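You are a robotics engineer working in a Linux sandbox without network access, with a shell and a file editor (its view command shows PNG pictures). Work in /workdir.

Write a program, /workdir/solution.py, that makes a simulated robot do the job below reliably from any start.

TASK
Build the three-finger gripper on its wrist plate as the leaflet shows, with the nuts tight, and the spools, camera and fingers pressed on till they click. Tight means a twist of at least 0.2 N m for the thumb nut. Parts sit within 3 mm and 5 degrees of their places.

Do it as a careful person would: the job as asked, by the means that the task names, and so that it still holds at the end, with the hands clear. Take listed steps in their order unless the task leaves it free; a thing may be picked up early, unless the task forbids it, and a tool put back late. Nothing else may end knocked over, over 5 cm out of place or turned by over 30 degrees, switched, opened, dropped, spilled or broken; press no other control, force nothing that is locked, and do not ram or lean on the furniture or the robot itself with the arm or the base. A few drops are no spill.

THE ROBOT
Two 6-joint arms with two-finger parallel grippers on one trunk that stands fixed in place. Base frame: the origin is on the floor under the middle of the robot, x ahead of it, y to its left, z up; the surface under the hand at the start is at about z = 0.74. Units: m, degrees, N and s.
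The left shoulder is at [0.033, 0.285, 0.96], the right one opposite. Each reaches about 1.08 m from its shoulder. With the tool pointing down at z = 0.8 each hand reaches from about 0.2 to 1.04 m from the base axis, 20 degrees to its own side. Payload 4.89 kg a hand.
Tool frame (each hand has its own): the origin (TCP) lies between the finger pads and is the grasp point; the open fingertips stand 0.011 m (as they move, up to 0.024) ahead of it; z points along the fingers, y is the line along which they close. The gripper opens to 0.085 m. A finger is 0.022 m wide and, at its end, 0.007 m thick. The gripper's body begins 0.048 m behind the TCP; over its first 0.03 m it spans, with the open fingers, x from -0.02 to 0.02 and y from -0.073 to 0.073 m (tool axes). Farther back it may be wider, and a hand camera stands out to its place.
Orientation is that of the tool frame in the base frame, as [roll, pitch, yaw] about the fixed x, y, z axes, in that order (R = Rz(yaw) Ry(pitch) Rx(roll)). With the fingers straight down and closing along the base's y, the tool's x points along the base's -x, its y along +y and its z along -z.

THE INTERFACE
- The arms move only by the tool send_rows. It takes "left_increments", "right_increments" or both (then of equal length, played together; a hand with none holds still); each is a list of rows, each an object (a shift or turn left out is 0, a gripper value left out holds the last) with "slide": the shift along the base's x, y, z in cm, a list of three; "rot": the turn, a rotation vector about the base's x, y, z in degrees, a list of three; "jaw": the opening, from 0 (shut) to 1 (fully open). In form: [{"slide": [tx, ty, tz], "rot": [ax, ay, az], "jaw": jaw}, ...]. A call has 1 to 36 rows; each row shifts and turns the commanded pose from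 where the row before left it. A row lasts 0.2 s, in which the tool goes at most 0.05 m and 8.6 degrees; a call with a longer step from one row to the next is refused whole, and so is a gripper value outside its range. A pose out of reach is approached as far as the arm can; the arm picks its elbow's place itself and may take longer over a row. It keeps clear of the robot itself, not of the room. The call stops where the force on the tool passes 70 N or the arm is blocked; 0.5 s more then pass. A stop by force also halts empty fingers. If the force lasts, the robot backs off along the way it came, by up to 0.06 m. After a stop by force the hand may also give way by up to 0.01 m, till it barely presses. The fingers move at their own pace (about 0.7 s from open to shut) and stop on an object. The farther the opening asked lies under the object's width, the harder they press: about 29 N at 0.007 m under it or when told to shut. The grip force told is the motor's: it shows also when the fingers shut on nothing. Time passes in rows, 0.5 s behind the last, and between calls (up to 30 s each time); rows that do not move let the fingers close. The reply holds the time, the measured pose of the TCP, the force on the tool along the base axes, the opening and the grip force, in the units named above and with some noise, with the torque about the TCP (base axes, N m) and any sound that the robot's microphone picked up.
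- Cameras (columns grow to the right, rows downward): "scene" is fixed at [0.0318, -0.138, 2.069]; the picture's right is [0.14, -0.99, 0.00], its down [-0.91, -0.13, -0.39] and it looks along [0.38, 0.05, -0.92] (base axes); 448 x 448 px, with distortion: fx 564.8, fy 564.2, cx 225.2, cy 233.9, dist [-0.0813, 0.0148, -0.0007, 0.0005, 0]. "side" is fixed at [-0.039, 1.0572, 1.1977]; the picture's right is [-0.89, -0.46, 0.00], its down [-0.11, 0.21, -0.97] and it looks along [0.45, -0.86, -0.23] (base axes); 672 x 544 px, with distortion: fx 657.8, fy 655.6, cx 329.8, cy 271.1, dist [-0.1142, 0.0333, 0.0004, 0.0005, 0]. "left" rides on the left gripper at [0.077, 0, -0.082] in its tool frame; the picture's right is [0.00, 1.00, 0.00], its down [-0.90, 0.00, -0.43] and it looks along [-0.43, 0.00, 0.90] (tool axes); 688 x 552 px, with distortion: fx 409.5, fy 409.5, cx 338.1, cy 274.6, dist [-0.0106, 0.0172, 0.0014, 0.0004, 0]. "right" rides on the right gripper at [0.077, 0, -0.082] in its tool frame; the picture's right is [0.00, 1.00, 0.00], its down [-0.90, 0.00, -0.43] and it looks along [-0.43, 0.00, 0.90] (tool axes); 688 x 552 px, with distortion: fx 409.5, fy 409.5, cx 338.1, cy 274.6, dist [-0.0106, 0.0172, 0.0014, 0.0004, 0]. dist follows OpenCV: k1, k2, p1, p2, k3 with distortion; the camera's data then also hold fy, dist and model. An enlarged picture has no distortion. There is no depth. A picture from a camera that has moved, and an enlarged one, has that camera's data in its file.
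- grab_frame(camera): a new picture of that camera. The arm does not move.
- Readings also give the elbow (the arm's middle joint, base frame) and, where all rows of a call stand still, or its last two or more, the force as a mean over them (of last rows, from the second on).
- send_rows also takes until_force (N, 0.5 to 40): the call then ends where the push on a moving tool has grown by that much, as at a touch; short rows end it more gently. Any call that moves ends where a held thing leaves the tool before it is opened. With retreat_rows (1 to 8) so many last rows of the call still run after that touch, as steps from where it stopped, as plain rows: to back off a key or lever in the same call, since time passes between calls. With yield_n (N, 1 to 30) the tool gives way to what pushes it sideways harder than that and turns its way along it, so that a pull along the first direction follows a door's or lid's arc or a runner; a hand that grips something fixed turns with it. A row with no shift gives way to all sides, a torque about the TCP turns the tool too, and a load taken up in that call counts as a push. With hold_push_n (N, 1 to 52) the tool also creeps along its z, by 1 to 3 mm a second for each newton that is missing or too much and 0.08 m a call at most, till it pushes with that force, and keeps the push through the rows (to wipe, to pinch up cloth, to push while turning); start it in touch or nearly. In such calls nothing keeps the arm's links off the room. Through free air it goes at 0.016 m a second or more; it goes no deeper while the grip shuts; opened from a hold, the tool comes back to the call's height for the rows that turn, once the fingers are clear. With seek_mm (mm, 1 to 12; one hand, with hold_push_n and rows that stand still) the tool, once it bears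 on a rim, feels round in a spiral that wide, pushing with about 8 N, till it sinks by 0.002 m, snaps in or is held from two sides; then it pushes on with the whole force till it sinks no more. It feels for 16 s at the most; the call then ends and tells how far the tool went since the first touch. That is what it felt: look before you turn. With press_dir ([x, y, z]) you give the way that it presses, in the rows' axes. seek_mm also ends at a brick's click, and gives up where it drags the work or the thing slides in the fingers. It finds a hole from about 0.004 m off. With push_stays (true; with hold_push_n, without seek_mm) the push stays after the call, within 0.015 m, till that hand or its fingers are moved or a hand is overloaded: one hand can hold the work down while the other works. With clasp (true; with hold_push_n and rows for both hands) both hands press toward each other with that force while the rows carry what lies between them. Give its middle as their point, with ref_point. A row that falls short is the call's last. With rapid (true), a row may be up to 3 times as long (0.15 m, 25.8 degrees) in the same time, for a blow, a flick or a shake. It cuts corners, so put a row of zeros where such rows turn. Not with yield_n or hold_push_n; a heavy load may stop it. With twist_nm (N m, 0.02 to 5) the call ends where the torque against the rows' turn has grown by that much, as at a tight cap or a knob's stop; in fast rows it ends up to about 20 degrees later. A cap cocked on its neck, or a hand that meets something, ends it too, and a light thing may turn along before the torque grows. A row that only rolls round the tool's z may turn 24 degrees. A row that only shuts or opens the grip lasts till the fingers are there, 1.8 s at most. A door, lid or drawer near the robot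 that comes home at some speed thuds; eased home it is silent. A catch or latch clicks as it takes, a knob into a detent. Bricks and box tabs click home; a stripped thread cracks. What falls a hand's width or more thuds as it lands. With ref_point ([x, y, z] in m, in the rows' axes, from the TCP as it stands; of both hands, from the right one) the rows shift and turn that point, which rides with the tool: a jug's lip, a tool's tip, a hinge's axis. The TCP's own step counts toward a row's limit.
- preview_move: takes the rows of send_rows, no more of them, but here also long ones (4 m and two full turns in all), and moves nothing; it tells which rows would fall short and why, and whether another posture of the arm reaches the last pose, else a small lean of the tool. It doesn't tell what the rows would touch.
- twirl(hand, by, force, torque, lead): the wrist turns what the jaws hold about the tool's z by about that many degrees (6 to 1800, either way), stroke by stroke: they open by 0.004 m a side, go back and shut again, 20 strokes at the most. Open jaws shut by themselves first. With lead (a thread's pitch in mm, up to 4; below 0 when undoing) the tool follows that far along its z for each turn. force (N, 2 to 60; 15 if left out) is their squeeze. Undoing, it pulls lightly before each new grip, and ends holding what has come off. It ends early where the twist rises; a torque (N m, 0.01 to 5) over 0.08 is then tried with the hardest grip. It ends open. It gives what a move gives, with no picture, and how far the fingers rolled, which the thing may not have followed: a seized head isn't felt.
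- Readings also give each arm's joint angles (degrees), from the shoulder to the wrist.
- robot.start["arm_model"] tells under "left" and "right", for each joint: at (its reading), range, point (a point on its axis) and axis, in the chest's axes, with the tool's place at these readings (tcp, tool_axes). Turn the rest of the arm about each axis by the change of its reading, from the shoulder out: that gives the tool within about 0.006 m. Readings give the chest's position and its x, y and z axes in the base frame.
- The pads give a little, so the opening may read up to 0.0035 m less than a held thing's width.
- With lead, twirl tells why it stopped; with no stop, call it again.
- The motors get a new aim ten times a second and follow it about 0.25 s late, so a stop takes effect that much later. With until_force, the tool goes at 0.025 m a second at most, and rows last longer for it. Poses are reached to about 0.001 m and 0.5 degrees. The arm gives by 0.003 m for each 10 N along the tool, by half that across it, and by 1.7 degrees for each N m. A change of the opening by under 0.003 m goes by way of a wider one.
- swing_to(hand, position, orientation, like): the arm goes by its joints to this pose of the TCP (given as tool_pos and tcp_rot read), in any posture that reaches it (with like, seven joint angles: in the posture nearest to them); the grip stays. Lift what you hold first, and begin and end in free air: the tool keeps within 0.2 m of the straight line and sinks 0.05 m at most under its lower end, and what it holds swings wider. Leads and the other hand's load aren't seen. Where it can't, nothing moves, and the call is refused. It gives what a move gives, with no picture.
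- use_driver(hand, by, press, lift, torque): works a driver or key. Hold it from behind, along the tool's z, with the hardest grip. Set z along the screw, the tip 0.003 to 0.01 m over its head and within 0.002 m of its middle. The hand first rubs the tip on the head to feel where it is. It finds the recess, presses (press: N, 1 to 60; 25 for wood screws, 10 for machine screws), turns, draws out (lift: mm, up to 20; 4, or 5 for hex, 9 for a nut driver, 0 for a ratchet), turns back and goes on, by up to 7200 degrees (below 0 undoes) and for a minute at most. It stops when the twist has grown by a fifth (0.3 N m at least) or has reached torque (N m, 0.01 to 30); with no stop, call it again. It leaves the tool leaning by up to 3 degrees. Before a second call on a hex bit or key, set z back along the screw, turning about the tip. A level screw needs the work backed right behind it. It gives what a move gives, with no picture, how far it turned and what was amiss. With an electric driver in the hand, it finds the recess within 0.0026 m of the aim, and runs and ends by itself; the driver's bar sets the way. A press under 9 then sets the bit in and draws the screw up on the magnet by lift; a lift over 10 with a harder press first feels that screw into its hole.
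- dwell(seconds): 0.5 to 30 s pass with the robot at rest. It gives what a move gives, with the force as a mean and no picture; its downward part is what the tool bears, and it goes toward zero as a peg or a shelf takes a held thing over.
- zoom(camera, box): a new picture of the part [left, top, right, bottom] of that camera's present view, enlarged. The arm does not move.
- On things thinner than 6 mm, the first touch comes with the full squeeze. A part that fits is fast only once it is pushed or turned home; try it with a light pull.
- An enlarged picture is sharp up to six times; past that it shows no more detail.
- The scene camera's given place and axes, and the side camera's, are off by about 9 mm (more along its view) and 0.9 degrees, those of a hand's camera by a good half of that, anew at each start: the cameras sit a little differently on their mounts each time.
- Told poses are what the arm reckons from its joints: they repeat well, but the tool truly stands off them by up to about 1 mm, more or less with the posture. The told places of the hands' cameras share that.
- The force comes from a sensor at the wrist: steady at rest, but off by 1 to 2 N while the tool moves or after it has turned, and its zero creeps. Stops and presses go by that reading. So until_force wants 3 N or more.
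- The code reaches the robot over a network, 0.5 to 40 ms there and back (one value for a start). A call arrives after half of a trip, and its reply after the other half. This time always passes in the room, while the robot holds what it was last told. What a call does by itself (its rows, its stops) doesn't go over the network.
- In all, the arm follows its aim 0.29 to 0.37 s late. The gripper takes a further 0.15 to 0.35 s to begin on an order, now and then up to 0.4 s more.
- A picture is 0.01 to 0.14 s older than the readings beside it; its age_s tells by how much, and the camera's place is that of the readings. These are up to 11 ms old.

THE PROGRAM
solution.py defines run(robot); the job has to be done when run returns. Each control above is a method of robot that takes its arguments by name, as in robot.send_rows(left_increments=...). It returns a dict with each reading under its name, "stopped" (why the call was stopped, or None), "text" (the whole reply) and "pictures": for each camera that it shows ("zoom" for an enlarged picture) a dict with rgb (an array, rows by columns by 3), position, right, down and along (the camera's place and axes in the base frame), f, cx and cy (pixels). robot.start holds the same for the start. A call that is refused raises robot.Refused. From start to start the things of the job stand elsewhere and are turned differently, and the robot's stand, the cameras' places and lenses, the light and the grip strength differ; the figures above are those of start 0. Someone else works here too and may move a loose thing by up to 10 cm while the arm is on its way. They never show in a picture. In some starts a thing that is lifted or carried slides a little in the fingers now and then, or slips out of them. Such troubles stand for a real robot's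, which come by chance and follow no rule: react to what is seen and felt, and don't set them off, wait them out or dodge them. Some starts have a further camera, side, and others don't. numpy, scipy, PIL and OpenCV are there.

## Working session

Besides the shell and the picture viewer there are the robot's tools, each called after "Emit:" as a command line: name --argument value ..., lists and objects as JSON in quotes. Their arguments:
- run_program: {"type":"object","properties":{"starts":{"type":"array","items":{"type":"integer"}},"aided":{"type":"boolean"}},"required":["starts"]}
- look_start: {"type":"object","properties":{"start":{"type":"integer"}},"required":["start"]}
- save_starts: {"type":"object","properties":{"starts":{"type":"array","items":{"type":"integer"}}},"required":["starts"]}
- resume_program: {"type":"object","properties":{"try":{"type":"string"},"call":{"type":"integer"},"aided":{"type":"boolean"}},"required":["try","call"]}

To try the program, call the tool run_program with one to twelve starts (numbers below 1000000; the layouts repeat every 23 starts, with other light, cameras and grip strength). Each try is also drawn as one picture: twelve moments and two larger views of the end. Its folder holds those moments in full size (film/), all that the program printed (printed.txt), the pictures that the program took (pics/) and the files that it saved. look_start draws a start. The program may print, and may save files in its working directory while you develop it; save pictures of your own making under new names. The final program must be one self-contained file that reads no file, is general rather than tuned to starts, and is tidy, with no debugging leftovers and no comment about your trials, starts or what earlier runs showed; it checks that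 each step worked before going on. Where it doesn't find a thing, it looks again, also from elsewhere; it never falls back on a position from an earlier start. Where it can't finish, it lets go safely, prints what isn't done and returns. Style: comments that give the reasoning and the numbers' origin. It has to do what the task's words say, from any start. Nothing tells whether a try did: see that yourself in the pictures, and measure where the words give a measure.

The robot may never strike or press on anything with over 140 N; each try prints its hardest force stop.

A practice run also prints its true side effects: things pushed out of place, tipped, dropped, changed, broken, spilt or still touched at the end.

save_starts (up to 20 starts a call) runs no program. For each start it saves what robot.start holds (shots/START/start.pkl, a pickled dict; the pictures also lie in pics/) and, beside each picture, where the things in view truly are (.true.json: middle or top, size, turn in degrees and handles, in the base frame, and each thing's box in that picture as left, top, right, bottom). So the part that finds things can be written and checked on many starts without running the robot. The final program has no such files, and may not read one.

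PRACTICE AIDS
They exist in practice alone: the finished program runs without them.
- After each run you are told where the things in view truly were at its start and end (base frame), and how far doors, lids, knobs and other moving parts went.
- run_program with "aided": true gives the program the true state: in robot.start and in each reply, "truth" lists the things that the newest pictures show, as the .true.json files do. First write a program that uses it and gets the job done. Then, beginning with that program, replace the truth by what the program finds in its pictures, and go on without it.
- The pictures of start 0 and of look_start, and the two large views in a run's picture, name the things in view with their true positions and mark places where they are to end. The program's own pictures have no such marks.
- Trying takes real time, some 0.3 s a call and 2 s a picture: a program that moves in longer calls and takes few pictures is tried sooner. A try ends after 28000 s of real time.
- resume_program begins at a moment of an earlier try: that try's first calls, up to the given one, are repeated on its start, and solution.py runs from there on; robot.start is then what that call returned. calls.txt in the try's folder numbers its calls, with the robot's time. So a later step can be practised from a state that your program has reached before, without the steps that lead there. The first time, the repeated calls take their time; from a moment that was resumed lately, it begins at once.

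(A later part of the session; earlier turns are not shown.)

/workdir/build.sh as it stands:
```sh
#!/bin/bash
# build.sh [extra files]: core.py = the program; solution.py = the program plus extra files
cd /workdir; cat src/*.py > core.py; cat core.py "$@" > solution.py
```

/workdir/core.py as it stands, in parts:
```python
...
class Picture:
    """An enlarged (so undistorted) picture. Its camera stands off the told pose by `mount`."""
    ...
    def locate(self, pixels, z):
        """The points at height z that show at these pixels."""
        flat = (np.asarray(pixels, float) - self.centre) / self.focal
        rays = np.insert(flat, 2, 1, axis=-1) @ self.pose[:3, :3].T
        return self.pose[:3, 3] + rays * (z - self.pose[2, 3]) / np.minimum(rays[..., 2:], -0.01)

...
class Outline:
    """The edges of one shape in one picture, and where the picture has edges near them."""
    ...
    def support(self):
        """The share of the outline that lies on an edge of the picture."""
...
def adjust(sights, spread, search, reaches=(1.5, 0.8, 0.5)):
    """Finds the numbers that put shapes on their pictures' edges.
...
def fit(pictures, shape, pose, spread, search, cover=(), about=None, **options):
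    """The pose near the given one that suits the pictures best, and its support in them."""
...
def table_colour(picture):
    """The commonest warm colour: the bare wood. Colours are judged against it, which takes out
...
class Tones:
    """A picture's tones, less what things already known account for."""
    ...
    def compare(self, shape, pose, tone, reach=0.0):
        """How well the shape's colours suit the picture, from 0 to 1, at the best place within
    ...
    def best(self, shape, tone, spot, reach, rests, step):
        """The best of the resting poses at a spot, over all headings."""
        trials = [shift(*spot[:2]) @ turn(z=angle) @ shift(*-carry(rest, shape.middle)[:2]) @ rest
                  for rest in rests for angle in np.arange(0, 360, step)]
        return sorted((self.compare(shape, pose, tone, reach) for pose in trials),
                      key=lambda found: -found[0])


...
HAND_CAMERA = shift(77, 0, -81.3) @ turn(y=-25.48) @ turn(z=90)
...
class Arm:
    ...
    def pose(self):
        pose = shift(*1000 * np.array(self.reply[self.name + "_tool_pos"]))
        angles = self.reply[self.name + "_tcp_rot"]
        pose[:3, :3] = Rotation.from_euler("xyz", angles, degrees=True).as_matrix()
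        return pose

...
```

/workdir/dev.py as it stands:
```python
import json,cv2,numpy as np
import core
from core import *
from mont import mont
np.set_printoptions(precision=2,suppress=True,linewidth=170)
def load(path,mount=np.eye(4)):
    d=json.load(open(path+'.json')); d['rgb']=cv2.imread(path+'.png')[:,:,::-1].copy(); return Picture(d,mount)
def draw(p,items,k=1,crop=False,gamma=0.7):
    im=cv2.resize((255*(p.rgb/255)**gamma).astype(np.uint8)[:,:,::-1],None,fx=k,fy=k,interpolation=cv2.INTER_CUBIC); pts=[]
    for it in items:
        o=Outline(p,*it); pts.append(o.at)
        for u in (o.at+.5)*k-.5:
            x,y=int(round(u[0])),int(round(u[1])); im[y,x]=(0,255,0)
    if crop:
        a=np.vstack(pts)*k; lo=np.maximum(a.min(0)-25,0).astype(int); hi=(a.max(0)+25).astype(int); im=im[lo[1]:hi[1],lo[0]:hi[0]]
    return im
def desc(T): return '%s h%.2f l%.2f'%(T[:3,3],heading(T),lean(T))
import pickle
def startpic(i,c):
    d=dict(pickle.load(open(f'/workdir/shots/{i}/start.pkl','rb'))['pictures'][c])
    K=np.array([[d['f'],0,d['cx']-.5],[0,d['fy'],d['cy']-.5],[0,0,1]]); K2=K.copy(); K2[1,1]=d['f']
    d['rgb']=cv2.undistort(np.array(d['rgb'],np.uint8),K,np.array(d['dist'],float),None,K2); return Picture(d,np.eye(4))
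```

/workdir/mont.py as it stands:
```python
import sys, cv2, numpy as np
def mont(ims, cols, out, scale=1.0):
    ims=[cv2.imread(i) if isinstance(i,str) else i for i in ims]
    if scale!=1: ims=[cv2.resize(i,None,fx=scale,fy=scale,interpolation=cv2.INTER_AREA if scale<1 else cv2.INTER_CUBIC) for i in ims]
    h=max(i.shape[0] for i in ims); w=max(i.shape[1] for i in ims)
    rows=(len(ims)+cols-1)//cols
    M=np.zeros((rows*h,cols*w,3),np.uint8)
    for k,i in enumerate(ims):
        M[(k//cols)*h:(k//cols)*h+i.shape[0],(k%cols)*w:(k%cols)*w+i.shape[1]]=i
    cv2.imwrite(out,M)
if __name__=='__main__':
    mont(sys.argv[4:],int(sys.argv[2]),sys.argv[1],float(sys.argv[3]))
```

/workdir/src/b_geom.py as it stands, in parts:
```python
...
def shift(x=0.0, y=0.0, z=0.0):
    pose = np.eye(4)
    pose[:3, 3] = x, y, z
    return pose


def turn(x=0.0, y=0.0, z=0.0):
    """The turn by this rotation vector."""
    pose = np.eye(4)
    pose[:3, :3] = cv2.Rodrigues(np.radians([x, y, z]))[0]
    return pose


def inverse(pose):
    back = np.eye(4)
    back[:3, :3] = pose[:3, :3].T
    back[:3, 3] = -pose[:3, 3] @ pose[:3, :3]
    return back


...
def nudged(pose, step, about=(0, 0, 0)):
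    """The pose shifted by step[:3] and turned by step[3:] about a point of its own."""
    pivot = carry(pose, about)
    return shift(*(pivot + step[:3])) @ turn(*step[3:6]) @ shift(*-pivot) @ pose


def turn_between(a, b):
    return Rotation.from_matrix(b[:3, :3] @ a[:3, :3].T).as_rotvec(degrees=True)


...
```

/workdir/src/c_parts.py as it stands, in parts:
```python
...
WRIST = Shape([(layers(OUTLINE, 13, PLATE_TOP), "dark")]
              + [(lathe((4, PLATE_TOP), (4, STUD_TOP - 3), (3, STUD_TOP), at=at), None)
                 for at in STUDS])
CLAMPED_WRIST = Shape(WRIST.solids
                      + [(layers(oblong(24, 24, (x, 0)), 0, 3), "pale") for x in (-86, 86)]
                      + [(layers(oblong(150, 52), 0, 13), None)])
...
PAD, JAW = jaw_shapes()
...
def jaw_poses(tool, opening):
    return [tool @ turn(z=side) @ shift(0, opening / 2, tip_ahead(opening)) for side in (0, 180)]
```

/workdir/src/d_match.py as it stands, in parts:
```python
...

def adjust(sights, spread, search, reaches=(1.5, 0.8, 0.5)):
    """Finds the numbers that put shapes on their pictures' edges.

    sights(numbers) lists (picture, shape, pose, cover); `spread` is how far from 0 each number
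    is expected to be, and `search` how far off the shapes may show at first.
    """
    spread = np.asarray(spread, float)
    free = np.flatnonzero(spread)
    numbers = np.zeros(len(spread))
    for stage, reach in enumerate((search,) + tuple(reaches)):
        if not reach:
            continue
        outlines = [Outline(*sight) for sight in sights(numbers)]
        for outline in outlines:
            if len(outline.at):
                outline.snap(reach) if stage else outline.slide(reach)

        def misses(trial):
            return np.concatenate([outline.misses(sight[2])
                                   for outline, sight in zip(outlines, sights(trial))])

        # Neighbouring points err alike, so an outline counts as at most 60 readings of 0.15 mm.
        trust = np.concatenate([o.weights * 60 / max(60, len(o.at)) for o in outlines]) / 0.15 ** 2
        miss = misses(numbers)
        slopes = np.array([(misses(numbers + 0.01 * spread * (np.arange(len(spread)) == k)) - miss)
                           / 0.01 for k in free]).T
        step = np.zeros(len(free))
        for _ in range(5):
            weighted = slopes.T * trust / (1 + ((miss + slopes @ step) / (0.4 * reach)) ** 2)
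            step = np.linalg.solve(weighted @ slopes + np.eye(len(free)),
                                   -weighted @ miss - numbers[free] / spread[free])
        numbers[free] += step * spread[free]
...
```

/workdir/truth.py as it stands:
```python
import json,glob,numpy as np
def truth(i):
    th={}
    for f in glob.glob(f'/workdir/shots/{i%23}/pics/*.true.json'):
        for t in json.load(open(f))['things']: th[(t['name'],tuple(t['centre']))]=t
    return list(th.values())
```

```bash
cd /workdir && cat > t2.py <<'EOF'
from dev import *
import sys
def rec(i): return pickle.load(open(f'runs/006_start{i}/rec.pkl','rb'))
if __name__=='__main__':
    r=rec(int(sys.argv[1]))
    mont([x['data']['rgb'][:,:,::-1] for x in r],5,'tmp/a.png',0.45)
    for i in (0,2,5,9,11,12):
        for x in rec(i):
            if x['arm']:
                p=Picture(x['data'],np.eye(4)); D=inverse(x['tool']@HAND_CAMERA)@p.told
                if i in (0,2): print(i,x['arm'],x['tag'],D[:3,3],turn_between(np.eye(4),D))
EOF
python3 t2.py 5
```

```text
0 left survey [-0.12 -0.09  0.33] [-0.05 -0.07  0.01]
0 left survey [-0.2   0.04  0.28] [ 0.05 -0.06  0.02]
0 left cal [0.1  0.29 0.25] [-0.04 -0.02  0.07]
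0 left cal [-0.2  -0.23  0.18] [-0.05 -0.08 -0.03]
0 left cal [-0.32 -0.39 -0.15] [ 0.01 -0.07 -0.02]
0 left pad [-0.29 -0.25 -0.19] [0.01 0.   0.03]
0 right survey [-0.42 -0.05 -0.13] [-0.   -0.06  0.  ]
0 right survey [-0.58 -0.09  0.33] [-0.03 -0.02 -0.  ]
0 right survey [-0.08 -0.08  0.26] [-0.04 -0.06  0.  ]
0 right survey [-0.29 -0.29  0.19] [ 0.01 -0.08 -0.01]
0 right cal [-0.61  0.15  0.15] [-0.05 -0.03 -0.01]
0 right cal [-0.33 -0.33 -0.42] [ 0.01 -0.    0.03]
0 right cal [-0.07 -0.15 -0.37] [ 0.08 -0.04  0.02]
0 right pad [-0.21 -0.15 -0.37] [0.07 0.02 0.08]
2 left survey [ 0.52  0.05 -0.01] [-0.01  0.08 -0.06]
2 left survey [ 0.3  -0.18  0.28] [ 0.01  0.09 -0.11]
2 left cal [-0.22 -0.15  0.22] [ 0.05 -0.   -0.14]
2 left cal [ 0.19 -0.53 -0.11] [ 0.01  0.04 -0.07]
2 left cal [0.7  0.03 0.12] [-0.07  0.08 -0.09]
2 left pad [ 0.69 -0.03  0.1 ] [-0.07  0.09 -0.12]
2 right survey [-0.04 -0.28 -0.21] [-0.04  0.16 -0.1 ]
2 right survey [ 0.3   0.04 -0.09] [ 0.04  0.14 -0.12]
2 right survey [ 0.8  -0.15 -0.25] [-0.06  0.1  -0.15]
2 right survey [ 0.63 -0.28  0.02] [-0.04  0.05 -0.08]
2 right cal [ 0.25 -0.4  -0.12] [ 0.02  0.14 -0.11]
2 right cal [ 0.68 -0.25 -0.27] [-0.04  0.06 -0.04]
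2 right cal [0.31 0.29 0.55] [-0.1   0.04 -0.13]
2 right pad [0.27 0.49 0.38] [-0.02  0.11 -0.06]
```

View /workdir/tmp/a.png

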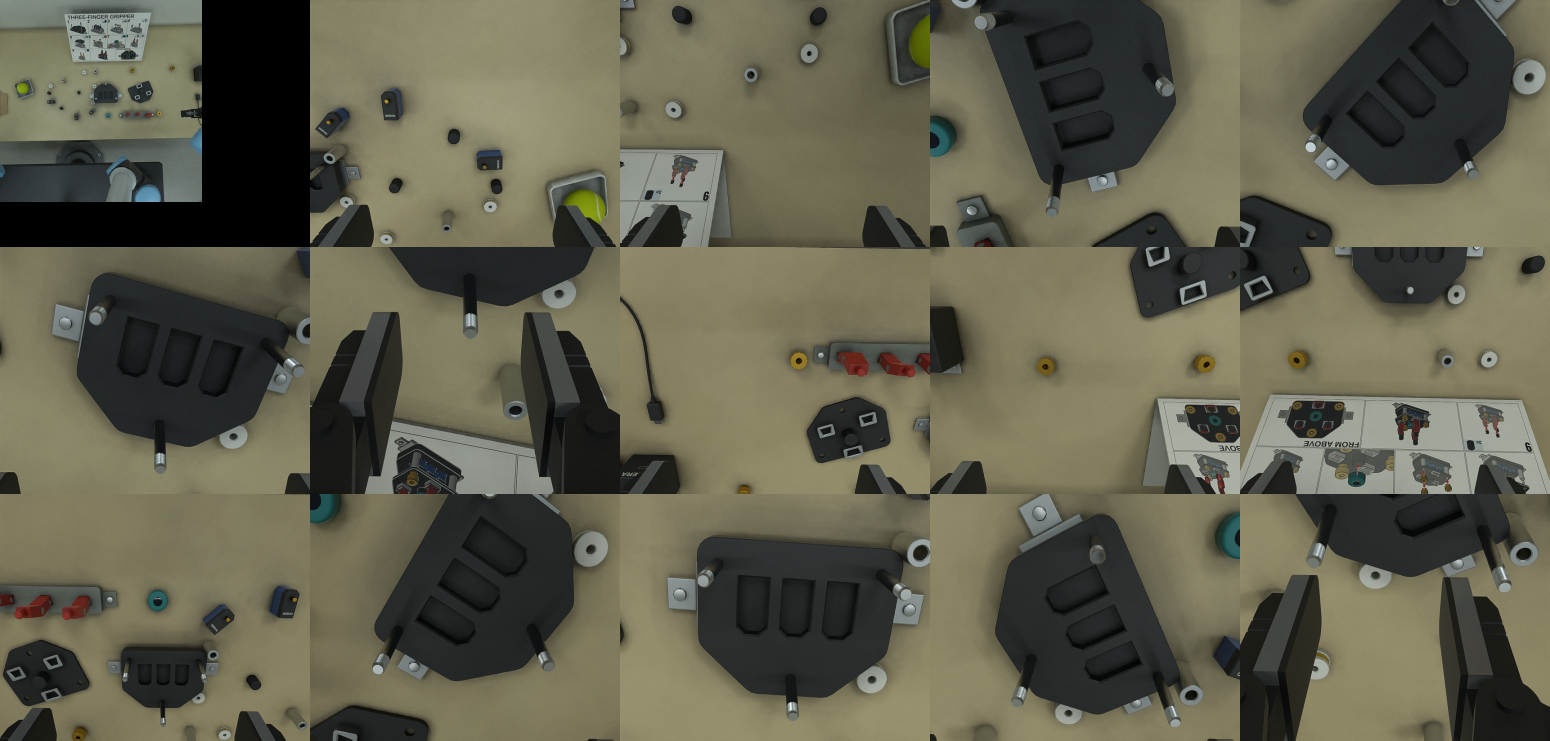

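```bash
cd /workdir && cat > t3.py <<'EOF'
from t2 import *
for i in (0,2,5,9,11,12):
  for arm in ('left','right'):
    L=[]
    for x in rec(i):
        if x['arm']==arm:
            p=Picture(x['data'],np.eye(4)); T=p.told@inverse(HAND_CAMERA); N=x['tool']@HAND_CAMERA
            L.append(np.r_[p.told[:3,3]-N[:3,3],turn_between(N,p.told),T[:3,3]-x['tool'][:3,3]])
    L=np.array(L); print(i,arm,L.mean(0),L.std(0))
EOF
python3 t3.py; cat runs/006_start5/calls.txt | head -40
```

```text
0 left [-0.03 -0.28 -0.15 -0.05 -0.01 -0.03 -0.03 -0.38 -0.13] [0.14 0.15 0.14 0.03 0.03 0.02 0.12 0.12 0.13]
0 right [-0.06 -0.38 -0.01 -0.05 -0.   -0.03 -0.04 -0.48 -0.02] [0.16 0.16 0.24 0.03 0.03 0.02 0.17 0.14 0.21]
2 left [-0.13  0.46 -0.15  0.04 -0.01  0.12 -0.09  0.64 -0.13] [0.1  0.21 0.12 0.02 0.04 0.02 0.08 0.27 0.16]
2 right [-0.2   0.5  -0.03  0.06 -0.02  0.13 -0.19  0.72  0.01] [0.15 0.25 0.17 0.03 0.04 0.04 0.17 0.19 0.16]
5 left [ 0.14  0.48 -0.02 -0.1  -0.06  0.    0.23  0.33  0.04] [0.3  0.21 0.1  0.03 0.03 0.03 0.25 0.18 0.17]
5 right [-0.14  0.4   0.06 -0.06 -0.07 -0.01 -0.03  0.29  0.14] [0.12 0.09 0.16 0.04 0.03 0.04 0.14 0.11 0.13]
9 left [-0.31  0.06 -0.23 -0.03 -0.05  0.02 -0.24  0.04 -0.15] [0.13 0.23 0.17 0.05 0.04 0.02 0.1  0.22 0.19]
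9 right [-0.54 -0.15 -0.07  0.01 -0.04  0.03 -0.48 -0.1  -0.01] [0.1  0.11 0.17 0.03 0.03 0.03 0.1  0.1  0.16]
11 left [ 0.06 -0.26 -1.07  0.03 -0.05  0.02  0.13 -0.2  -1.03] [0.25 0.27 0.09 0.02 0.02 0.01 0.25 0.27 0.15]
11 right [-0.11 -0.31  0.01  0.05 -0.05  0.01 -0.05 -0.24  0.05] [0.21 0.16 0.07 0.03 0.03 0.02 0.22 0.13 0.08]
12 left [ 0.35 -0.12 -0.24 -0.07  0.    0.04  0.35 -0.18 -0.23] [0.08 0.13 0.19 0.01 0.02 0.02 0.09 0.15 0.24]
12 right [ 0.54  0.06 -0.01 -0.08  0.03  0.04  0.48 -0.02 -0.08] [0.09 0.15 0.18 0.03 0.03 0.02 0.08 0.13 0.21]
1 3.5 s send_rows
2 5.7 s send_rows
3 5.7 s zoom
4 9.9 s send_rows
5 9.9 s zoom
6 12.0 s send_rows
7 12.0 s zoom
8 15.2 s send_rows
9 15.2 s zoom
10 17.6 s send_rows
11 17.6 s zoom
12 19.9 s send_rows
13 19.9 s zoom
14 21.3 s send_rows
15 21.3 s zoom
16 27.7 s send_rows
17 28.8 s send_rows
18 28.8 s zoom
19 30.8 s send_rows
20 30.8 s zoom
21 33.0 s send_rows
22 33.0 s zoom
23 34.9 s send_rows
24 34.9 s zoom
25 36.9 s send_rows
26 36.9 s zoom
27 39.2 s send_rows
28 39.2 s zoom
29 41.4 s send_rows
30 41.4 s zoom
31 43.1 s send_rows
32 43.1 s zoom
33 45.9 s send_rows
```

```bash
cd /workdir && cat > t4.py <<'EOF'
from t2 import *
import time
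def pic(x,mount=np.eye(4)):
    p=Picture(x['data'],mount)
    if x['arm']:
        p.tool=p.told@inverse(HAND_CAMERA); p.jaws=[(JAW,j) for j in jaw_poses(p.tool,x['opening'])]
    return p
def calib(views,pads,W):
    def parts(n): return shift(*n[:3])@turn(*n[3:6]), nudged(W,n[6:])
    def sights(n):
        mount,plate=parts(n)
        seen=lambda p,T: p.pose@inverse(p.told@mount)@T
        return [(p,WRIST,seen(p,plate),()) for p in views]+[(p,PAD,seen(p,j),()) for p in pads for j in p.pads]
    n=adjust(sights,[5,5,7,.6,.6,.6,10,10,4,.1,.1,2],14,reaches=(3,1.5,.8,.5))
    return (*parts(n),n,[round(Outline(*s).support(),2) for s in sights(n)],sights(n))
if __name__=='__main__':
  out={}
  for i in (0,2,5,9,11,12):
    r=rec(i); p=pic(r[0]); t=Tones(p,table_colour(p)); s,W0=t.best(CLAMPED_WRIST,'dark',p.locate(p.size/2,760),350,[shift(z=740)],10)[0]
    for arm in ('left','right'):
        t0=time.time()
        views=[pic(x) for x in r if x['arm']==arm and x['tag']=='cal']; pad=[pic(x) for x in r if x['arm']==arm and x['tag']=='pad'][0]
        pad.pads=[j for _,j in pad.jaws]; pad.jaws=[]
        v=views[1]; s,W=Tones(v,table_colour(v)).compare(CLAMPED_WRIST,W0,'dark',60)
        for pads in ([],[pad]):
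            m,P,n,su,S=calib(views,pads,W)
            print(i,arm,'%.2f'%s,n[:6],desc(P),su,round(time.time()-t0,1))
        out[i,arm]=m,P
        if (i,arm)==(5,'right'): mont([draw(s[0],[s[1:3]]) for s in S[:3]]+[draw(pad,[s[1:3] for s in S[3:]])],2,'tmp/a.png')
  pickle.dump(out,open('tmp/cal.pkl','wb'))
EOF
python3 t4.py
```

```text
0 left 0.93 [-0.91 -2.81 -6.6  -0.09 -0.01  0.11] [606.74 -50.71 738.39] h-90.02 l0.05 [0.83, 0.9, 0.9] 0.4
0 left 0.93 [-0.58 -1.69 -6.15  0.16 -0.08  0.11] [606.69 -50.67 738.24] h-90.08 l0.12 [0.83, 0.89, 0.87, 0.88, 0.86] 0.5
0 right 0.94 [-0.14 -5.02 -5.23 -0.31 -0.3  -0.13] [608.01 -51.21 737.87] h-89.81 l0.12 [0.93, 0.91, 0.93] 0.3
0 right 0.94 [-0.21 -3.09 -6.41 -0.06 -0.32  0.14] [607.88 -50.96 739.5 ] h-90.04 l0.10 [0.86, 0.89, 0.92, 0.87, 0.88] 0.5
2 left 0.97 [-3.64  1.88  8.01 -0.14 -0.01  0.19] [ 507.65 -199.19  741.58] h-90.35 l0.16 [0.87, 0.83, 0.68] 0.3
2 left 0.97 [-3.63  3.98  8.01  0.26  0.01 -0.15] [ 507.53 -199.31  742.13] h-89.93 l0.03 [0.85, 0.89, 0.89, 0.7, 0.59] 0.5
2 right 0.85 [-7.71 -1.72  3.26 -0.83  0.68  0.52] [ 503.75 -196.87  741.65] h-89.95 l0.11 [0.56, 0.43, 0.49] 0.3
2 right 0.85 [-4.69  0.5   5.38 -0.3  -0.13  1.07] [ 504.06 -197.15  740.96] h-90.74 l0.24 [0.53, 0.44, 0.51, 0.35, 0.67] 0.5
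5 left 0.96 [ 1.38  2.4   4.85  0.13 -0.16 -0.23] [ 556.69 -250.04  738.58] h-89.83 l0.09 [0.93, 0.92, 0.92] 0.3
5 left 0.96 [ 1.18  2.96  4.58  0.22 -0.13 -0.16] [ 556.69 -249.98  738.98] h-89.88 l0.08 [0.92, 0.92, 0.91, 0.88, 0.88] 0.4
5 right 0.94 [ 4.91 -2.87  5.22 -0.2  -0.41 -0.24] [ 557.36 -249.84  738.74] h-90.77 l0.03 [0.93, 0.92, 0.86] 0.3
5 right 0.94 [ 4.13 -2.61  4.65 -0.19 -0.14 -0.89] [ 557.13 -249.89  739.33] h-90.06 l0.03 [0.93, 0.92, 0.86, 0.93, 0.93] 0.5
9 left 0.90 [-3.34  1.89  2.69  0.43 -0.    0.09] [556.84 -99.81 739.96] h-89.66 l0.01 [0.86, 0.83, 0.82] 0.3
9 left 0.90 [-3.14  1.93  3.95  0.56 -0.09  0.35] [556.75 -99.73 738.63] h-89.95 l0.09 [0.85, 0.83, 0.81, 0.9, 0.88] 0.5
9 right 0.90 [ 2.49 -1.98 -2.74  0.33  0.25 -0.12] [556.62 -99.85 740.08] h-90.13 l0.06 [0.84, 0.89, 0.91] 0.3
9 right 0.90 [ 1.84 -1.74 -1.37  0.5   0.42 -0.27] [556.56 -99.84 738.72] h-89.91 l0.07 [0.81, 0.87, 0.91, 0.87, 0.88] 0.5
11 left 0.89 [ 2.49 12.46 -0.08  2.59 -0.36 -0.22] [ 460.93 -150.1   738.22] h-89.82 l0.20 [0.4, 0.49, 0.36] 0.3
11 left 0.89 [-5.07 -3.41 -2.38 -0.56  1.15 -0.63] [ 459.61 -149.62  735.1 ] h-89.11 l0.17 [0.35, 0.41, 0.39, 0.57, 0.5] 0.5
11 right 0.89 [-0.38 -1.78  2.39  0.44  0.15  0.26] [ 457.04 -150.2   737.98] h-90.07 l0.09 [0.85, 0.87, 0.87] 0.3
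11 right 0.89 [ 0.13 -0.03  2.65  0.81  0.05  0.08] [ 456.97 -150.34  737.96] h-89.88 l0.13 [0.81, 0.81, 0.8, 0.87, 0.87] 0.5
12 left 0.87 [ 0.2   4.9   5.77 -0.34 -0.35 -0.26] [706.49 -50.78 741.09] h-89.47 l0.11 [0.95, 0.93, 0.89] 0.3
12 left 0.87 [ 0.66  6.35  4.38 -0.19 -0.54  0.24] [706.61 -50.53 742.82] h-90.03 l0.17 [0.92, 0.93, 0.9, 0.67, 0.69] 0.5
12 right 0.94 [-2.11 -2.03 -3.05 -0.11  0.01 -0.08] [707.44 -50.   741.07] h-90.25 l0.06 [0.91, 0.83, 0.91] 0.3
12 right 0.94 [-1.47 -2.38 -0.69  0.04 -0.09 -0.35] [707.37 -50.16 738.56] h-90.00 l0.08 [0.92, 0.81, 0.88, 0.89, 0.87] 0.5
```

View /workdir/tmp/a.png

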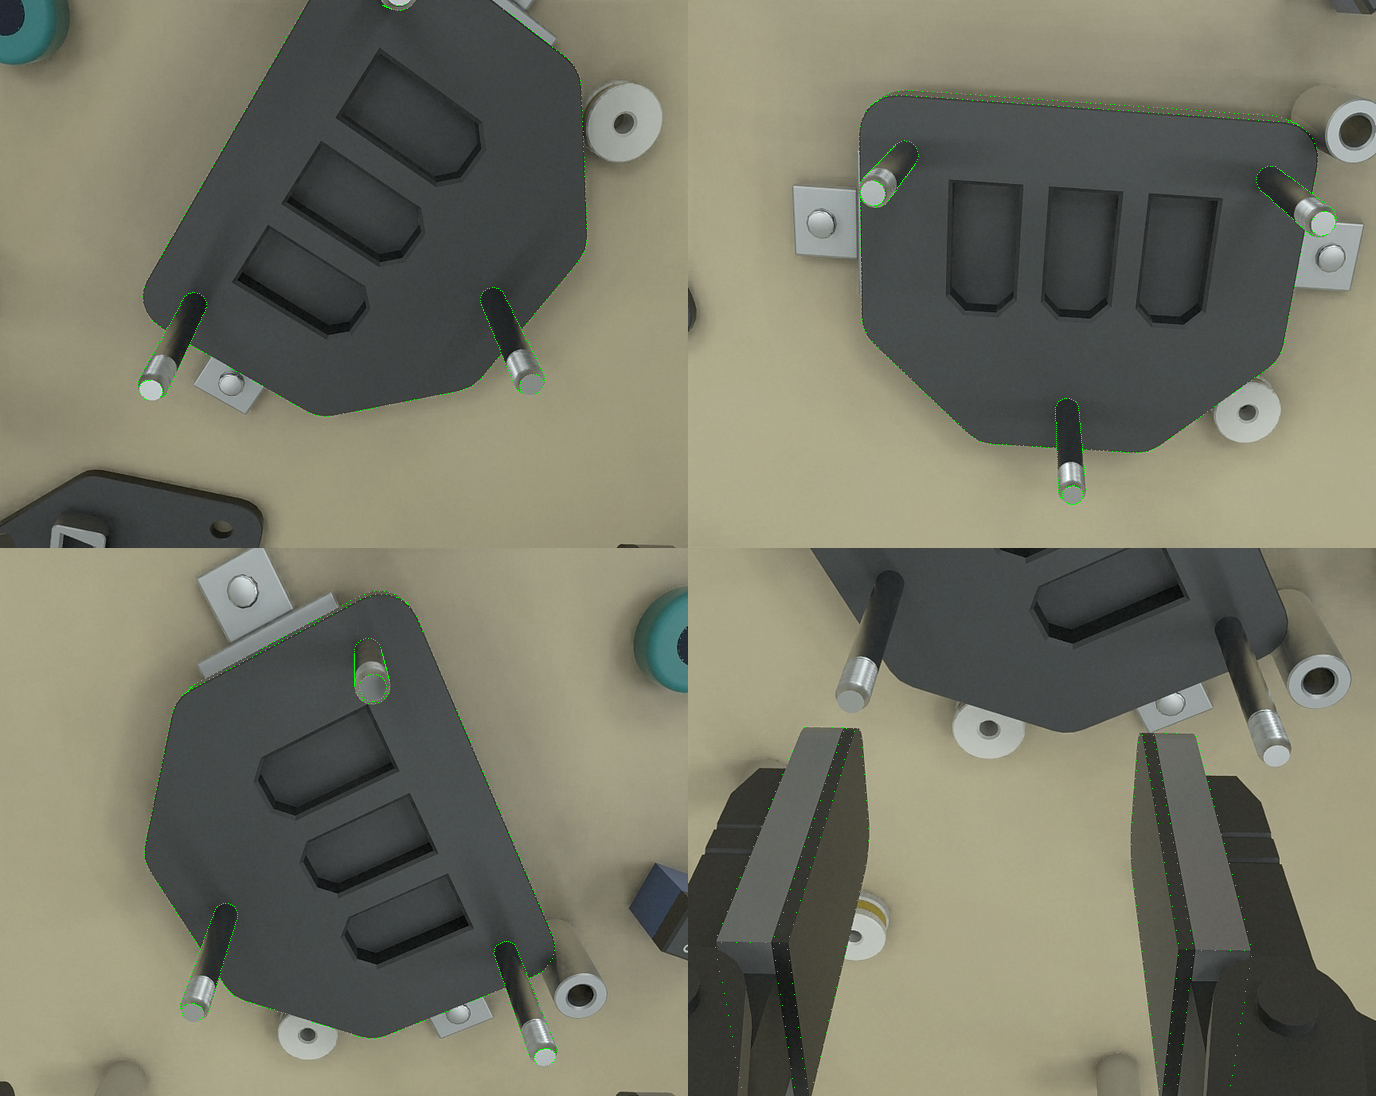

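```bash
cd /workdir && cat > t5.py <<'EOF'
from t4 import *
from truth import truth
print({round(t['centre'][2],4) for i in range(20) for t in truth(i) if 'spool' in t['name']})
for i in (0,2,5,9,11,12):
    r=rec(i); p=pic(r[0]); t=Tones(p,table_colour(p)); s,W0=t.best(CLAMPED_WRIST,'dark',p.locate(p.size/2,760),350,[shift(z=740)],10)[0]
    print(i,desc(W0))
    for arm in ('left','right'):
        views=[pic(x) for x in r if x['arm']==arm and x['tag']=='cal']; px=[x for x in r if x['arm']==arm and x['tag']=='pad'][0]; pad=pic(px)
        pad.pads=[j for _,j in pad.jaws]; pad.jaws=[]
        def sights(n): return [(pad,PAD,pad.pose@inverse(pad.told@shift(*n[:3])@turn(*n[3:6]))@j,()) for j in jaw_poses(pad.tool,px['opening']+n[6])]
        n=adjust(sights,[5,5,7,.6,.6,.6,.3],14,reaches=(3,1.5,.8,.5))
        print('  ',arm,'pad only',n,px['opening'],[round(Outline(*s).support(),2) for s in sights(n)],pad.focal)
        m=shift(*n[:3])@turn(*n[3:6])
        for v in views:
            v.pose=v.told@m
            s,W=Tones(v,table_colour(v)).compare(CLAMPED_WRIST,W0,'dark',60)
            W,su=fit([v],WRIST,W,[10,10,5,1,1,5],5,reaches=(6,3,1.5,.8,.5))
            print('      %.2f %.2f'%(s,su),desc(W))
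EOF
python3 t5.py
```

```text
{0.746}
0 [637.66 -39.87 740.  ] h-90.00 l0.00
   left pad only [-0.64 -1.28 -6.41  0.33 -0.04  0.11  0.19] 34.7 [0.89, 0.89] 929.4
      0.89 0.84 [606.87 -50.17 738.3 ] h-90.01 l0.29
      0.92 0.90 [605.86 -50.19 738.33] h-90.02 l0.41
      0.86 0.90 [606.21 -50.89 738.61] h-90.01 l0.43
   right pad only [-0.17 -2.38 -6.33  0.24 -0.35  0.13  0.08] 34.7 [0.9, 0.91] 929.4
      0.92 0.94 [607.42 -50.8  739.18] h-90.12 l0.35
      0.90 0.91 [606.75 -51.46 739.5 ] h-90.06 l0.36
      0.88 0.94 [607.96 -51.68 739.51] h-90.09 l0.48
2 [ 512.68 -189.29  740.  ] h-90.00 l0.00
   left pad only [-3.7   3.4   8.18 -0.13  0.12 -0.03  0.19] 34.8 [0.7, 0.64] 929.4
      0.93 0.89 [ 507.79 -200.95  741.95] h-89.99 l0.37
      0.95 0.92 [ 509.02 -199.9   742.25] h-90.01 l0.30
      0.97 0.92 [ 508.68 -198.33  742.32] h-90.02 l0.39
   right pad only [-4.68  0.02  4.46 -0.09  0.06  1.89  0.77] 34.8 [0.4, 0.71] 929.4
      0.93 0.93 [ 504.08 -194.98  747.2 ] h-91.31 l0.42
      0.87 0.91 [ 501.06 -197.53  747.64] h-91.38 l0.43
      0.84 0.97 [ 503.09 -201.28  747.59] h-91.29 l0.52
5 [ 549.55 -267.6   740.  ] h-90.00 l0.00
   left pad only [ 1.09  3.12  4.94  0.25 -0.09 -0.17 -0.07] 35.7 [0.9, 0.89] 929.4
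      0.92 0.93 [ 556.74 -250.09  738.74] h-89.91 l0.14
      0.97 0.92 [ 556.85 -249.92  738.79] h-89.83 l0.11
      0.90 0.92 [ 556.78 -249.98  738.65] h-89.87 l0.21
   right pad only [ 4.24 -0.82  2.01  0.56  0.02 -0.2   0.47] 35.7 [0.78, 0.74] 929.4
      0.90 0.93 [ 556.85 -246.43  741.69] h-90.64 l0.93
      0.94 0.92 [ 553.4  -248.26  741.7 ] h-90.63 l0.90
      0.88 0.86 [ 554.56 -252.06  741.51] h-90.56 l1.03
9 [551.96 -88.43 740.  ] h-90.00 l0.00
   left pad only [-3.01  2.34  2.5   0.68 -0.23  0.1   0.4 ] 35.2 [0.81, 0.84] 929.4
      0.89 0.87 [556.11 -98.84 739.85] h-89.75 l0.39
      0.88 0.83 [555.36 -99.94 740.03] h-89.78 l0.35
      0.90 0.82 [ 556.32 -100.93  740.18] h-89.79 l0.40
   right pad only [ 1.81 -1.2  -1.16  0.71  0.44 -0.22  0.03] 35.2 [0.91, 0.9] 929.4
      0.86 0.85 [556.45 -99.65 738.28] h-89.93 l0.27
      0.92 0.90 [555.76 -99.82 738.33] h-89.97 l0.31
      0.90 0.91 [ 556.5 -100.2  738.6] h-89.99 l0.29
11 [ 445.31 -162.9   740.  ] h-90.00 l0.00
   left pad only [-2.82 -4.35 -2.94 -0.28  0.14  0.03 -0.1 ] 35.3 [0.69, 0.71] 929.4
      0.94 0.91 [ 456.86 -151.48  728.18] h-89.99 l0.21
      0.90 0.84 [ 459.13 -150.87  728.25] h-89.93 l0.25
      0.83 0.89 [ 459.19 -148.89  728.42] h-89.98 l0.26
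   right pad only [-0.05  0.04  2.13  0.84  0.17  0.13  0.31] 34.7 [0.9, 0.9] 929.4
      0.94 0.85 [ 457.16 -149.81  738.27] h-89.97 l0.31
      0.89 0.87 [ 456.23 -150.19  738.37] h-89.93 l0.27
      0.87 0.88 [ 456.57 -150.39  738.54] h-89.94 l0.25
12 [716.71 -65.83 740.  ] h-90.00 l0.00
   left pad only [ 0.75  6.03  4.04 -0.4  -0.6   0.19  0.27] 35.5 [0.71, 0.71] 929.4
      0.91 0.95 [706.37 -51.15 743.39] h-89.99 l0.21
      0.93 0.94 [707.09 -51.12 743.02] h-90.04 l0.23
      0.96 0.91 [707.31 -50.48 743.05] h-89.97 l0.08
   right pad only [-1.47 -1.86 -0.91  0.31 -0.08 -0.35  0.11] 34.8 [0.9, 0.89] 929.4
      0.94 0.92 [706.73 -49.39 738.94] h-89.99 l0.37
      0.96 0.86 [706.26 -50.79 738.4 ] h-90.00 l0.42
      0.88 0.92 [707.07 -50.98 738.42] h-90.02 l0.48
```

```bash
cd /workdir && cat > t6.py <<'EOF'
from t4 import *
def calib(views,pad,opening,W,zs):
    def parts(n): return shift(*n[:3])@turn(*n[3:6]), nudged(W,n[6:12])
    def sights(n):
        mount,plate=parts(n)
        seen=lambda p,T: p.pose@inverse(p.told@mount)@T
        return [(p,WRIST,seen(p,shift(*e)@plate),()) for p,e in zip(views,n[13:].reshape(-1,3))]+[(pad,PAD,seen(pad,j),()) for j in jaw_poses(pad.tool,opening+n[12])]
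    sp=[4,4,7,.5,.5,.5,10,10,zs,.05,.05,2,.2]+[.25]*9
    n=adjust(lambda n:sights(n)[:3],sp,25,reaches=(6,4,2,1))
    n0=n.copy()
    n=adjust(sights,sp,3,reaches=(1.5,.8,.5),numbers=n)
    return (*parts(n),n,n0,[round(Outline(*s).support(),2) for s in sights(n)],sights(n))
if __name__=='__main__':
  out={}
  for i in (0,2,5,9,11,12):
    r=rec(i); p=pic(r[0]); t=Tones(p,table_colour(p)); s,W0=t.best(CLAMPED_WRIST,'dark',p.locate(p.size/2,760),350,[shift(z=740)],10)[0]
    for arm in ('left','right'):
        views=[pic(x) for x in r if x['arm']==arm and x['tag']=='cal']; px=[x for x in r if x['arm']==arm and x['tag']=='pad'][0]; pad=pic(px); pad.jaws=[]
        v=views[1]; s,W=Tones(v,table_colour(v)).compare(CLAMPED_WRIST,W0,'dark',60)
        m,P,n,n0,su,S=calib(views,pad,px['opening'],W,1)
        print(i,arm,n[:6],(n-n0)[:6],desc(P),su,n[12].round(2),abs(n[13:]).max().round(2))
        out[i,arm]=m,P
  pickle.dump(out,open('tmp/cal.pkl','wb'))
EOF
python3 - <<'EOF'
import re
s=open('/workdir/src/d_match.py').read()
s=s.replace("def adjust(sights, spread, search, reaches=(1.5, 0.8, 0.5)):","def adjust(sights, spread, search, reaches=(1.5, 0.8, 0.5), numbers=0.0):")
s=s.replace("    numbers = np.zeros(len(spread))\n","    numbers = numbers + np.zeros(len(spread))\n")
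open('/workdir/src/d_match.py','w').write(s)
EOF
./build.sh exp1.py; python3 t6.py
```

```text
0 left [-0.63 -2.1  -6.9  -0.01 -0.05  0.11] [ 0.28 -0.21  1.02  0.02 -0.06  0.07] [606.83 -50.7  738.88] h-90.01 l0.04 [0.84, 0.9, 0.9, 0.89, 0.89] 0.4 0.18
0 right [-0.19 -3.3  -6.87 -0.15 -0.33  0.13] [ 0.27  0.21  0.19  0.03 -0.1   0.24] [607.96 -51.02 739.86] h-90.09 l0.04 [0.94, 0.91, 0.94, 0.91, 0.91] 0.31 0.22
2 left [-3.68  2.38 11.49  0.24  0.06 -0.19] [ 0.07 -0.52  1.75  0.01  0.08 -0.27] [ 507.64 -199.36  738.36] h-89.89 l0.02 [0.89, 0.92, 0.91, 0.92, 0.91] 0.2 0.35
2 right [-6.59 -1.45 13.55 -0.36  0.45  0.42] [ 0.05 -0.28  1.33  0.02 -0.01  0.02] [ 505.72 -198.8   738.94] h-89.84 l0.06 [0.93, 0.91, 0.97, 0.98, 0.93] 0.34 0.28
5 left [ 1.1   2.79  4.53  0.12 -0.09 -0.17] [ 0.01 -0.06  0.94  0.02  0.02 -0.08] [ 556.89 -250.08  739.11] h-89.87 l0.03 [0.93, 0.92, 0.92, 0.9, 0.89] 0.11 0.2
5 right [ 4.18 -2.77  4.62 -0.27 -0.15 -0.88] [-0.86 -0.1   0.67  0.03  0.27 -0.53] [ 557.27 -249.9   739.47] h-90.07 l0.02 [0.93, 0.92, 0.86, 0.92, 0.93] 0.02 0.14
9 left [-3.21  1.59  3.52  0.41 -0.07  0.32] [ 0.34 -0.19  0.92  0.01 -0.12  0.2 ] [556.89 -99.87 739.13] h-89.90 l0.01 [0.87, 0.83, 0.82, 0.91, 0.89] 0.27 0.15
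9 right [ 1.9  -1.86 -1.63  0.44  0.4  -0.23] [-0.42 -0.37  1.1  -0.    0.14 -0.25] [556.65 -99.82 738.92] h-89.98 l0.01 [0.85, 0.9, 0.91, 0.91, 0.9] 0.24 0.2
11 left [ 1.23  7.74 -7.22  1.34 -0.57  0.44] [ 1.3   1.69  0.19  0.77 -0.59  0.46] [ 458.94 -150.05  738.1 ] h-90.53 l0.14 [0.36, 0.56, 0.36, 0.59, 0.43] 1.05 0.71
11 right [ 0.04 -0.54  1.73  0.59  0.12  0.12] [ 0.28 -0.19  1.16  0.03 -0.01  0.02] [ 457.08 -150.13  738.87] h-89.96 l0.01 [0.85, 0.87, 0.88, 0.9, 0.9] 0.49 0.32
12 left [ 0.58  4.21  8.29 -0.28 -0.5   0.25] [ 0.62 -0.41  1.57  0.02 -0.19  0.37] [706.81 -50.52 738.45] h-90.00 l0.05 [0.95, 0.93, 0.91, 0.91, 0.9] 0.29 0.23
12 right [-1.52 -2.72 -1.19 -0.09 -0.06 -0.35] [-0.27 -0.35  1.02  0.01  0.11 -0.26] [707.43 -50.08 738.99] h-90.01 l0.04 [0.92, 0.86, 0.92, 0.9, 0.89] 0.27 0.2
```

```bash
cd /workdir && cat > t7.py <<'EOF'
from t6 import *
i,arm=11,'left'
r=rec(i); p=pic(r[0]); t=Tones(p,table_colour(p)); s,W0=t.best(CLAMPED_WRIST,'dark',p.locate(p.size/2,760),350,[shift(z=740)],10)[0]
views=[pic(x) for x in r if x['arm']==arm and x['tag']=='cal']; px=[x for x in r if x['arm']==arm and x['tag']=='pad'][0]; pad=pic(px); pad.jaws=[]
ims=[]
for v in views:
    s,W=Tones(v,table_colour(v)).compare(CLAMPED_WRIST,W0,'dark',60)
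    W,su=fit([v],WRIST,W,[10,10,10,1,1,5],5,reaches=(6,3,1.5,.8,.5))
    print('      %.2f %.2f'%(s,su),desc(W)); ims.append(draw(v,[(WRIST,W)]))
ims.append(draw(pad,[(PAD,j) for j in jaw_poses(pad.tool,px['opening'])]))
mont(ims,4,'tmp/a.png',.55)
EOF
python3 t7.py
```

```text
      0.94 0.91 [ 457.87 -155.68  727.02] h-90.03 l0.12
      0.89 0.59 [ 464.13 -153.07  724.76] h-90.23 l4.61
      0.79 0.89 [ 462.35 -145.92  727.16] h-90.01 l0.13
```

View /workdir/tmp/a.png

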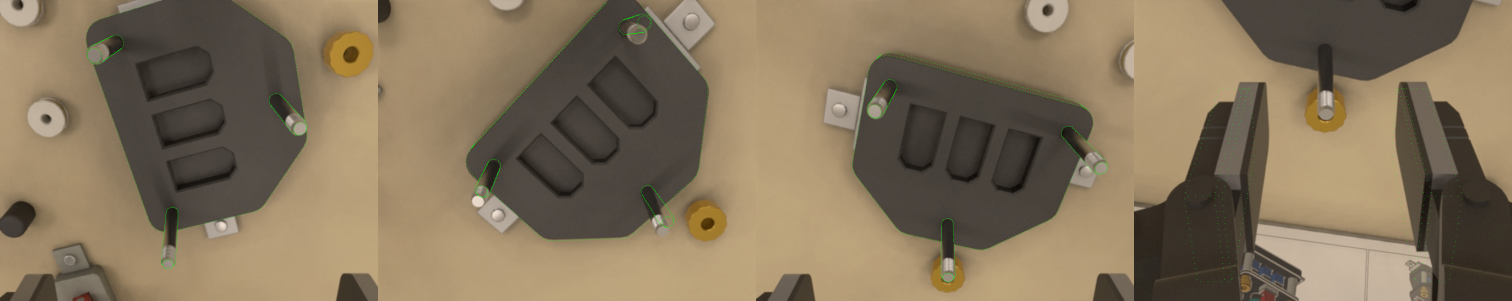

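```bash
cd /workdir && python3 - <<'EOF'
s=open('/workdir/src/d_match.py').read()
s=s.replace("""        # Neighbouring points err alike, so an outline counts as at most 60 readings of 0.15 mm.
        trust = np.concatenate([o.weights * 60 / max(60, len(o.at)) for o in outlines]) / 0.15 ** 2
""","""        # Neighbouring points err alike, so an outline counts as at most 60 readings. They are
        # good to 0.15 mm in the end, and worse while wrong edges are within reach.
        error = 0.6 * (reach - 0.25) if stage else 0.1 * reach
        trust = np.concatenate([o.weights * 60 / max(60, len(o.at)) for o in outlines]) / error ** 2
""")
open('/workdir/src/d_match.py','w').write(s)
s=open('t6.py').read()
s=s.replace("""    n=adjust(lambda n:sights(n)[:3],sp,25,reaches=(6,4,2,1))
""","""    ns=[adjust(lambda n:sights(n)[:3],sp,25,reaches=(6,4,2,1,.5),numbers=z*np.eye(len(sp))[2]) for z in (-14,0,14)]
    su=[np.mean([Outline(*s).support() for s in sights(n)[:3]]) for n in ns]; print(np.round(su,2),end=' ')
    n=ns[np.argmax(su)]
""")
open('t6.py','w').write(s)
EOF
./build.sh exp1.py; time python3 t6.py
```

```text
[0.88 0.88 0.88] 0 left [-0.63 -2.09 -6.9  -0.01 -0.05  0.11] [ 0.27 -0.16  1.03  0.04 -0.05  0.08] [606.83 -50.7  738.88] h-90.02 l0.04 [0.84, 0.9, 0.9, 0.89, 0.89] 0.4 0.18
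[0.93 0.93 0.41] 0 right [-0.2  -3.3  -6.86 -0.14 -0.33  0.13] [ 0.3   0.26  0.18  0.04 -0.1   0.23] [607.96 -51.02 739.86] h-90.09 l0.04 [0.94, 0.91, 0.94, 0.91, 0.91] 0.31 0.22
[0.45 0.91 0.91] 2 left [-3.67  2.37 11.49  0.24  0.06 -0.19] [ 0.04 -0.41  1.73  0.04  0.09 -0.26] [ 507.64 -199.35  738.36] h-89.89 l0.02 [0.89, 0.92, 0.91, 0.92, 0.91] 0.2 0.34
[0.38 0.94 0.94] 2 right [-6.59 -1.45 13.55 -0.36  0.45  0.42] [ 0.06 -0.19  1.32  0.05 -0.01  0.03] [ 505.72 -198.8   738.95] h-89.85 l0.06 [0.93, 0.91, 0.97, 0.98, 0.93] 0.33 0.27
[0.92 0.92 0.92] 5 left [ 1.11  2.79  4.53  0.12 -0.09 -0.17] [-0.   -0.02  0.94  0.03  0.02 -0.07] [ 556.89 -250.08  739.11] h-89.88 l0.03 [0.93, 0.92, 0.92, 0.9, 0.89] 0.11 0.2
[0.46 0.9  0.9 ] 5 right [ 4.19 -2.77  4.61 -0.27 -0.16 -0.87] [-0.78 -0.1   0.66  0.02  0.25 -0.53] [ 557.27 -249.9   739.47] h-90.07 l0.02 [0.93, 0.92, 0.86, 0.92, 0.93] 0.02 0.14
[0.84 0.84 0.84] 9 left [-3.21  1.59  3.51  0.41 -0.07  0.32] [ 0.28 -0.09  0.88  0.03 -0.1   0.21] [556.89 -99.87 739.15] h-89.90 l0.01 [0.87, 0.83, 0.82, 0.91, 0.89] 0.27 0.15
[0.89 0.89 0.53] 9 right [ 1.9  -1.86 -1.63  0.44  0.4  -0.23] [-0.38 -0.23  1.07  0.03  0.13 -0.27] [556.65 -99.82 738.91] h-89.98 l0.01 [0.85, 0.9, 0.91, 0.9, 0.9] 0.23 0.2
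[0.88 0.52 0.39] 11 left [ -2.67  -0.17 -12.9   -0.02   0.07   0.07] [-0.16  0.08  1.1   0.06  0.03 -0.02] [ 457.4  -149.63  738.72] h-90.03 l0.02 [0.9, 0.84, 0.88, 0.91, 0.91] 0.35 0.28
[0.87 0.87 0.87] 11 right [ 0.04 -0.53  1.74  0.59  0.12  0.12] [ 0.34 -0.08  1.18  0.05 -0.03  0.02] [ 457.07 -150.14  738.86] h-89.96 l0.01 [0.85, 0.87, 0.88, 0.9, 0.9] 0.48 0.31
[0.45 0.93 0.93] 12 left [ 0.58  4.21  8.29 -0.28 -0.5   0.25] [ 0.6  -0.33  1.55  0.04 -0.19  0.37] [706.8  -50.52 738.46] h-90.00 l0.05 [0.95, 0.93, 0.91, 0.91, 0.9] 0.29 0.22
[0.9 0.9 0.9] 12 right [-1.51 -2.72 -1.18 -0.09 -0.06 -0.35] [-0.26 -0.26  1.02  0.03  0.11 -0.26] [707.43 -50.08 738.98] h-90.01 l0.04 [0.92, 0.86, 0.92, 0.89, 0.89] 0.27 0.19
real	0m11.440s
user	0m16.728s
sys	0m0.619s
```

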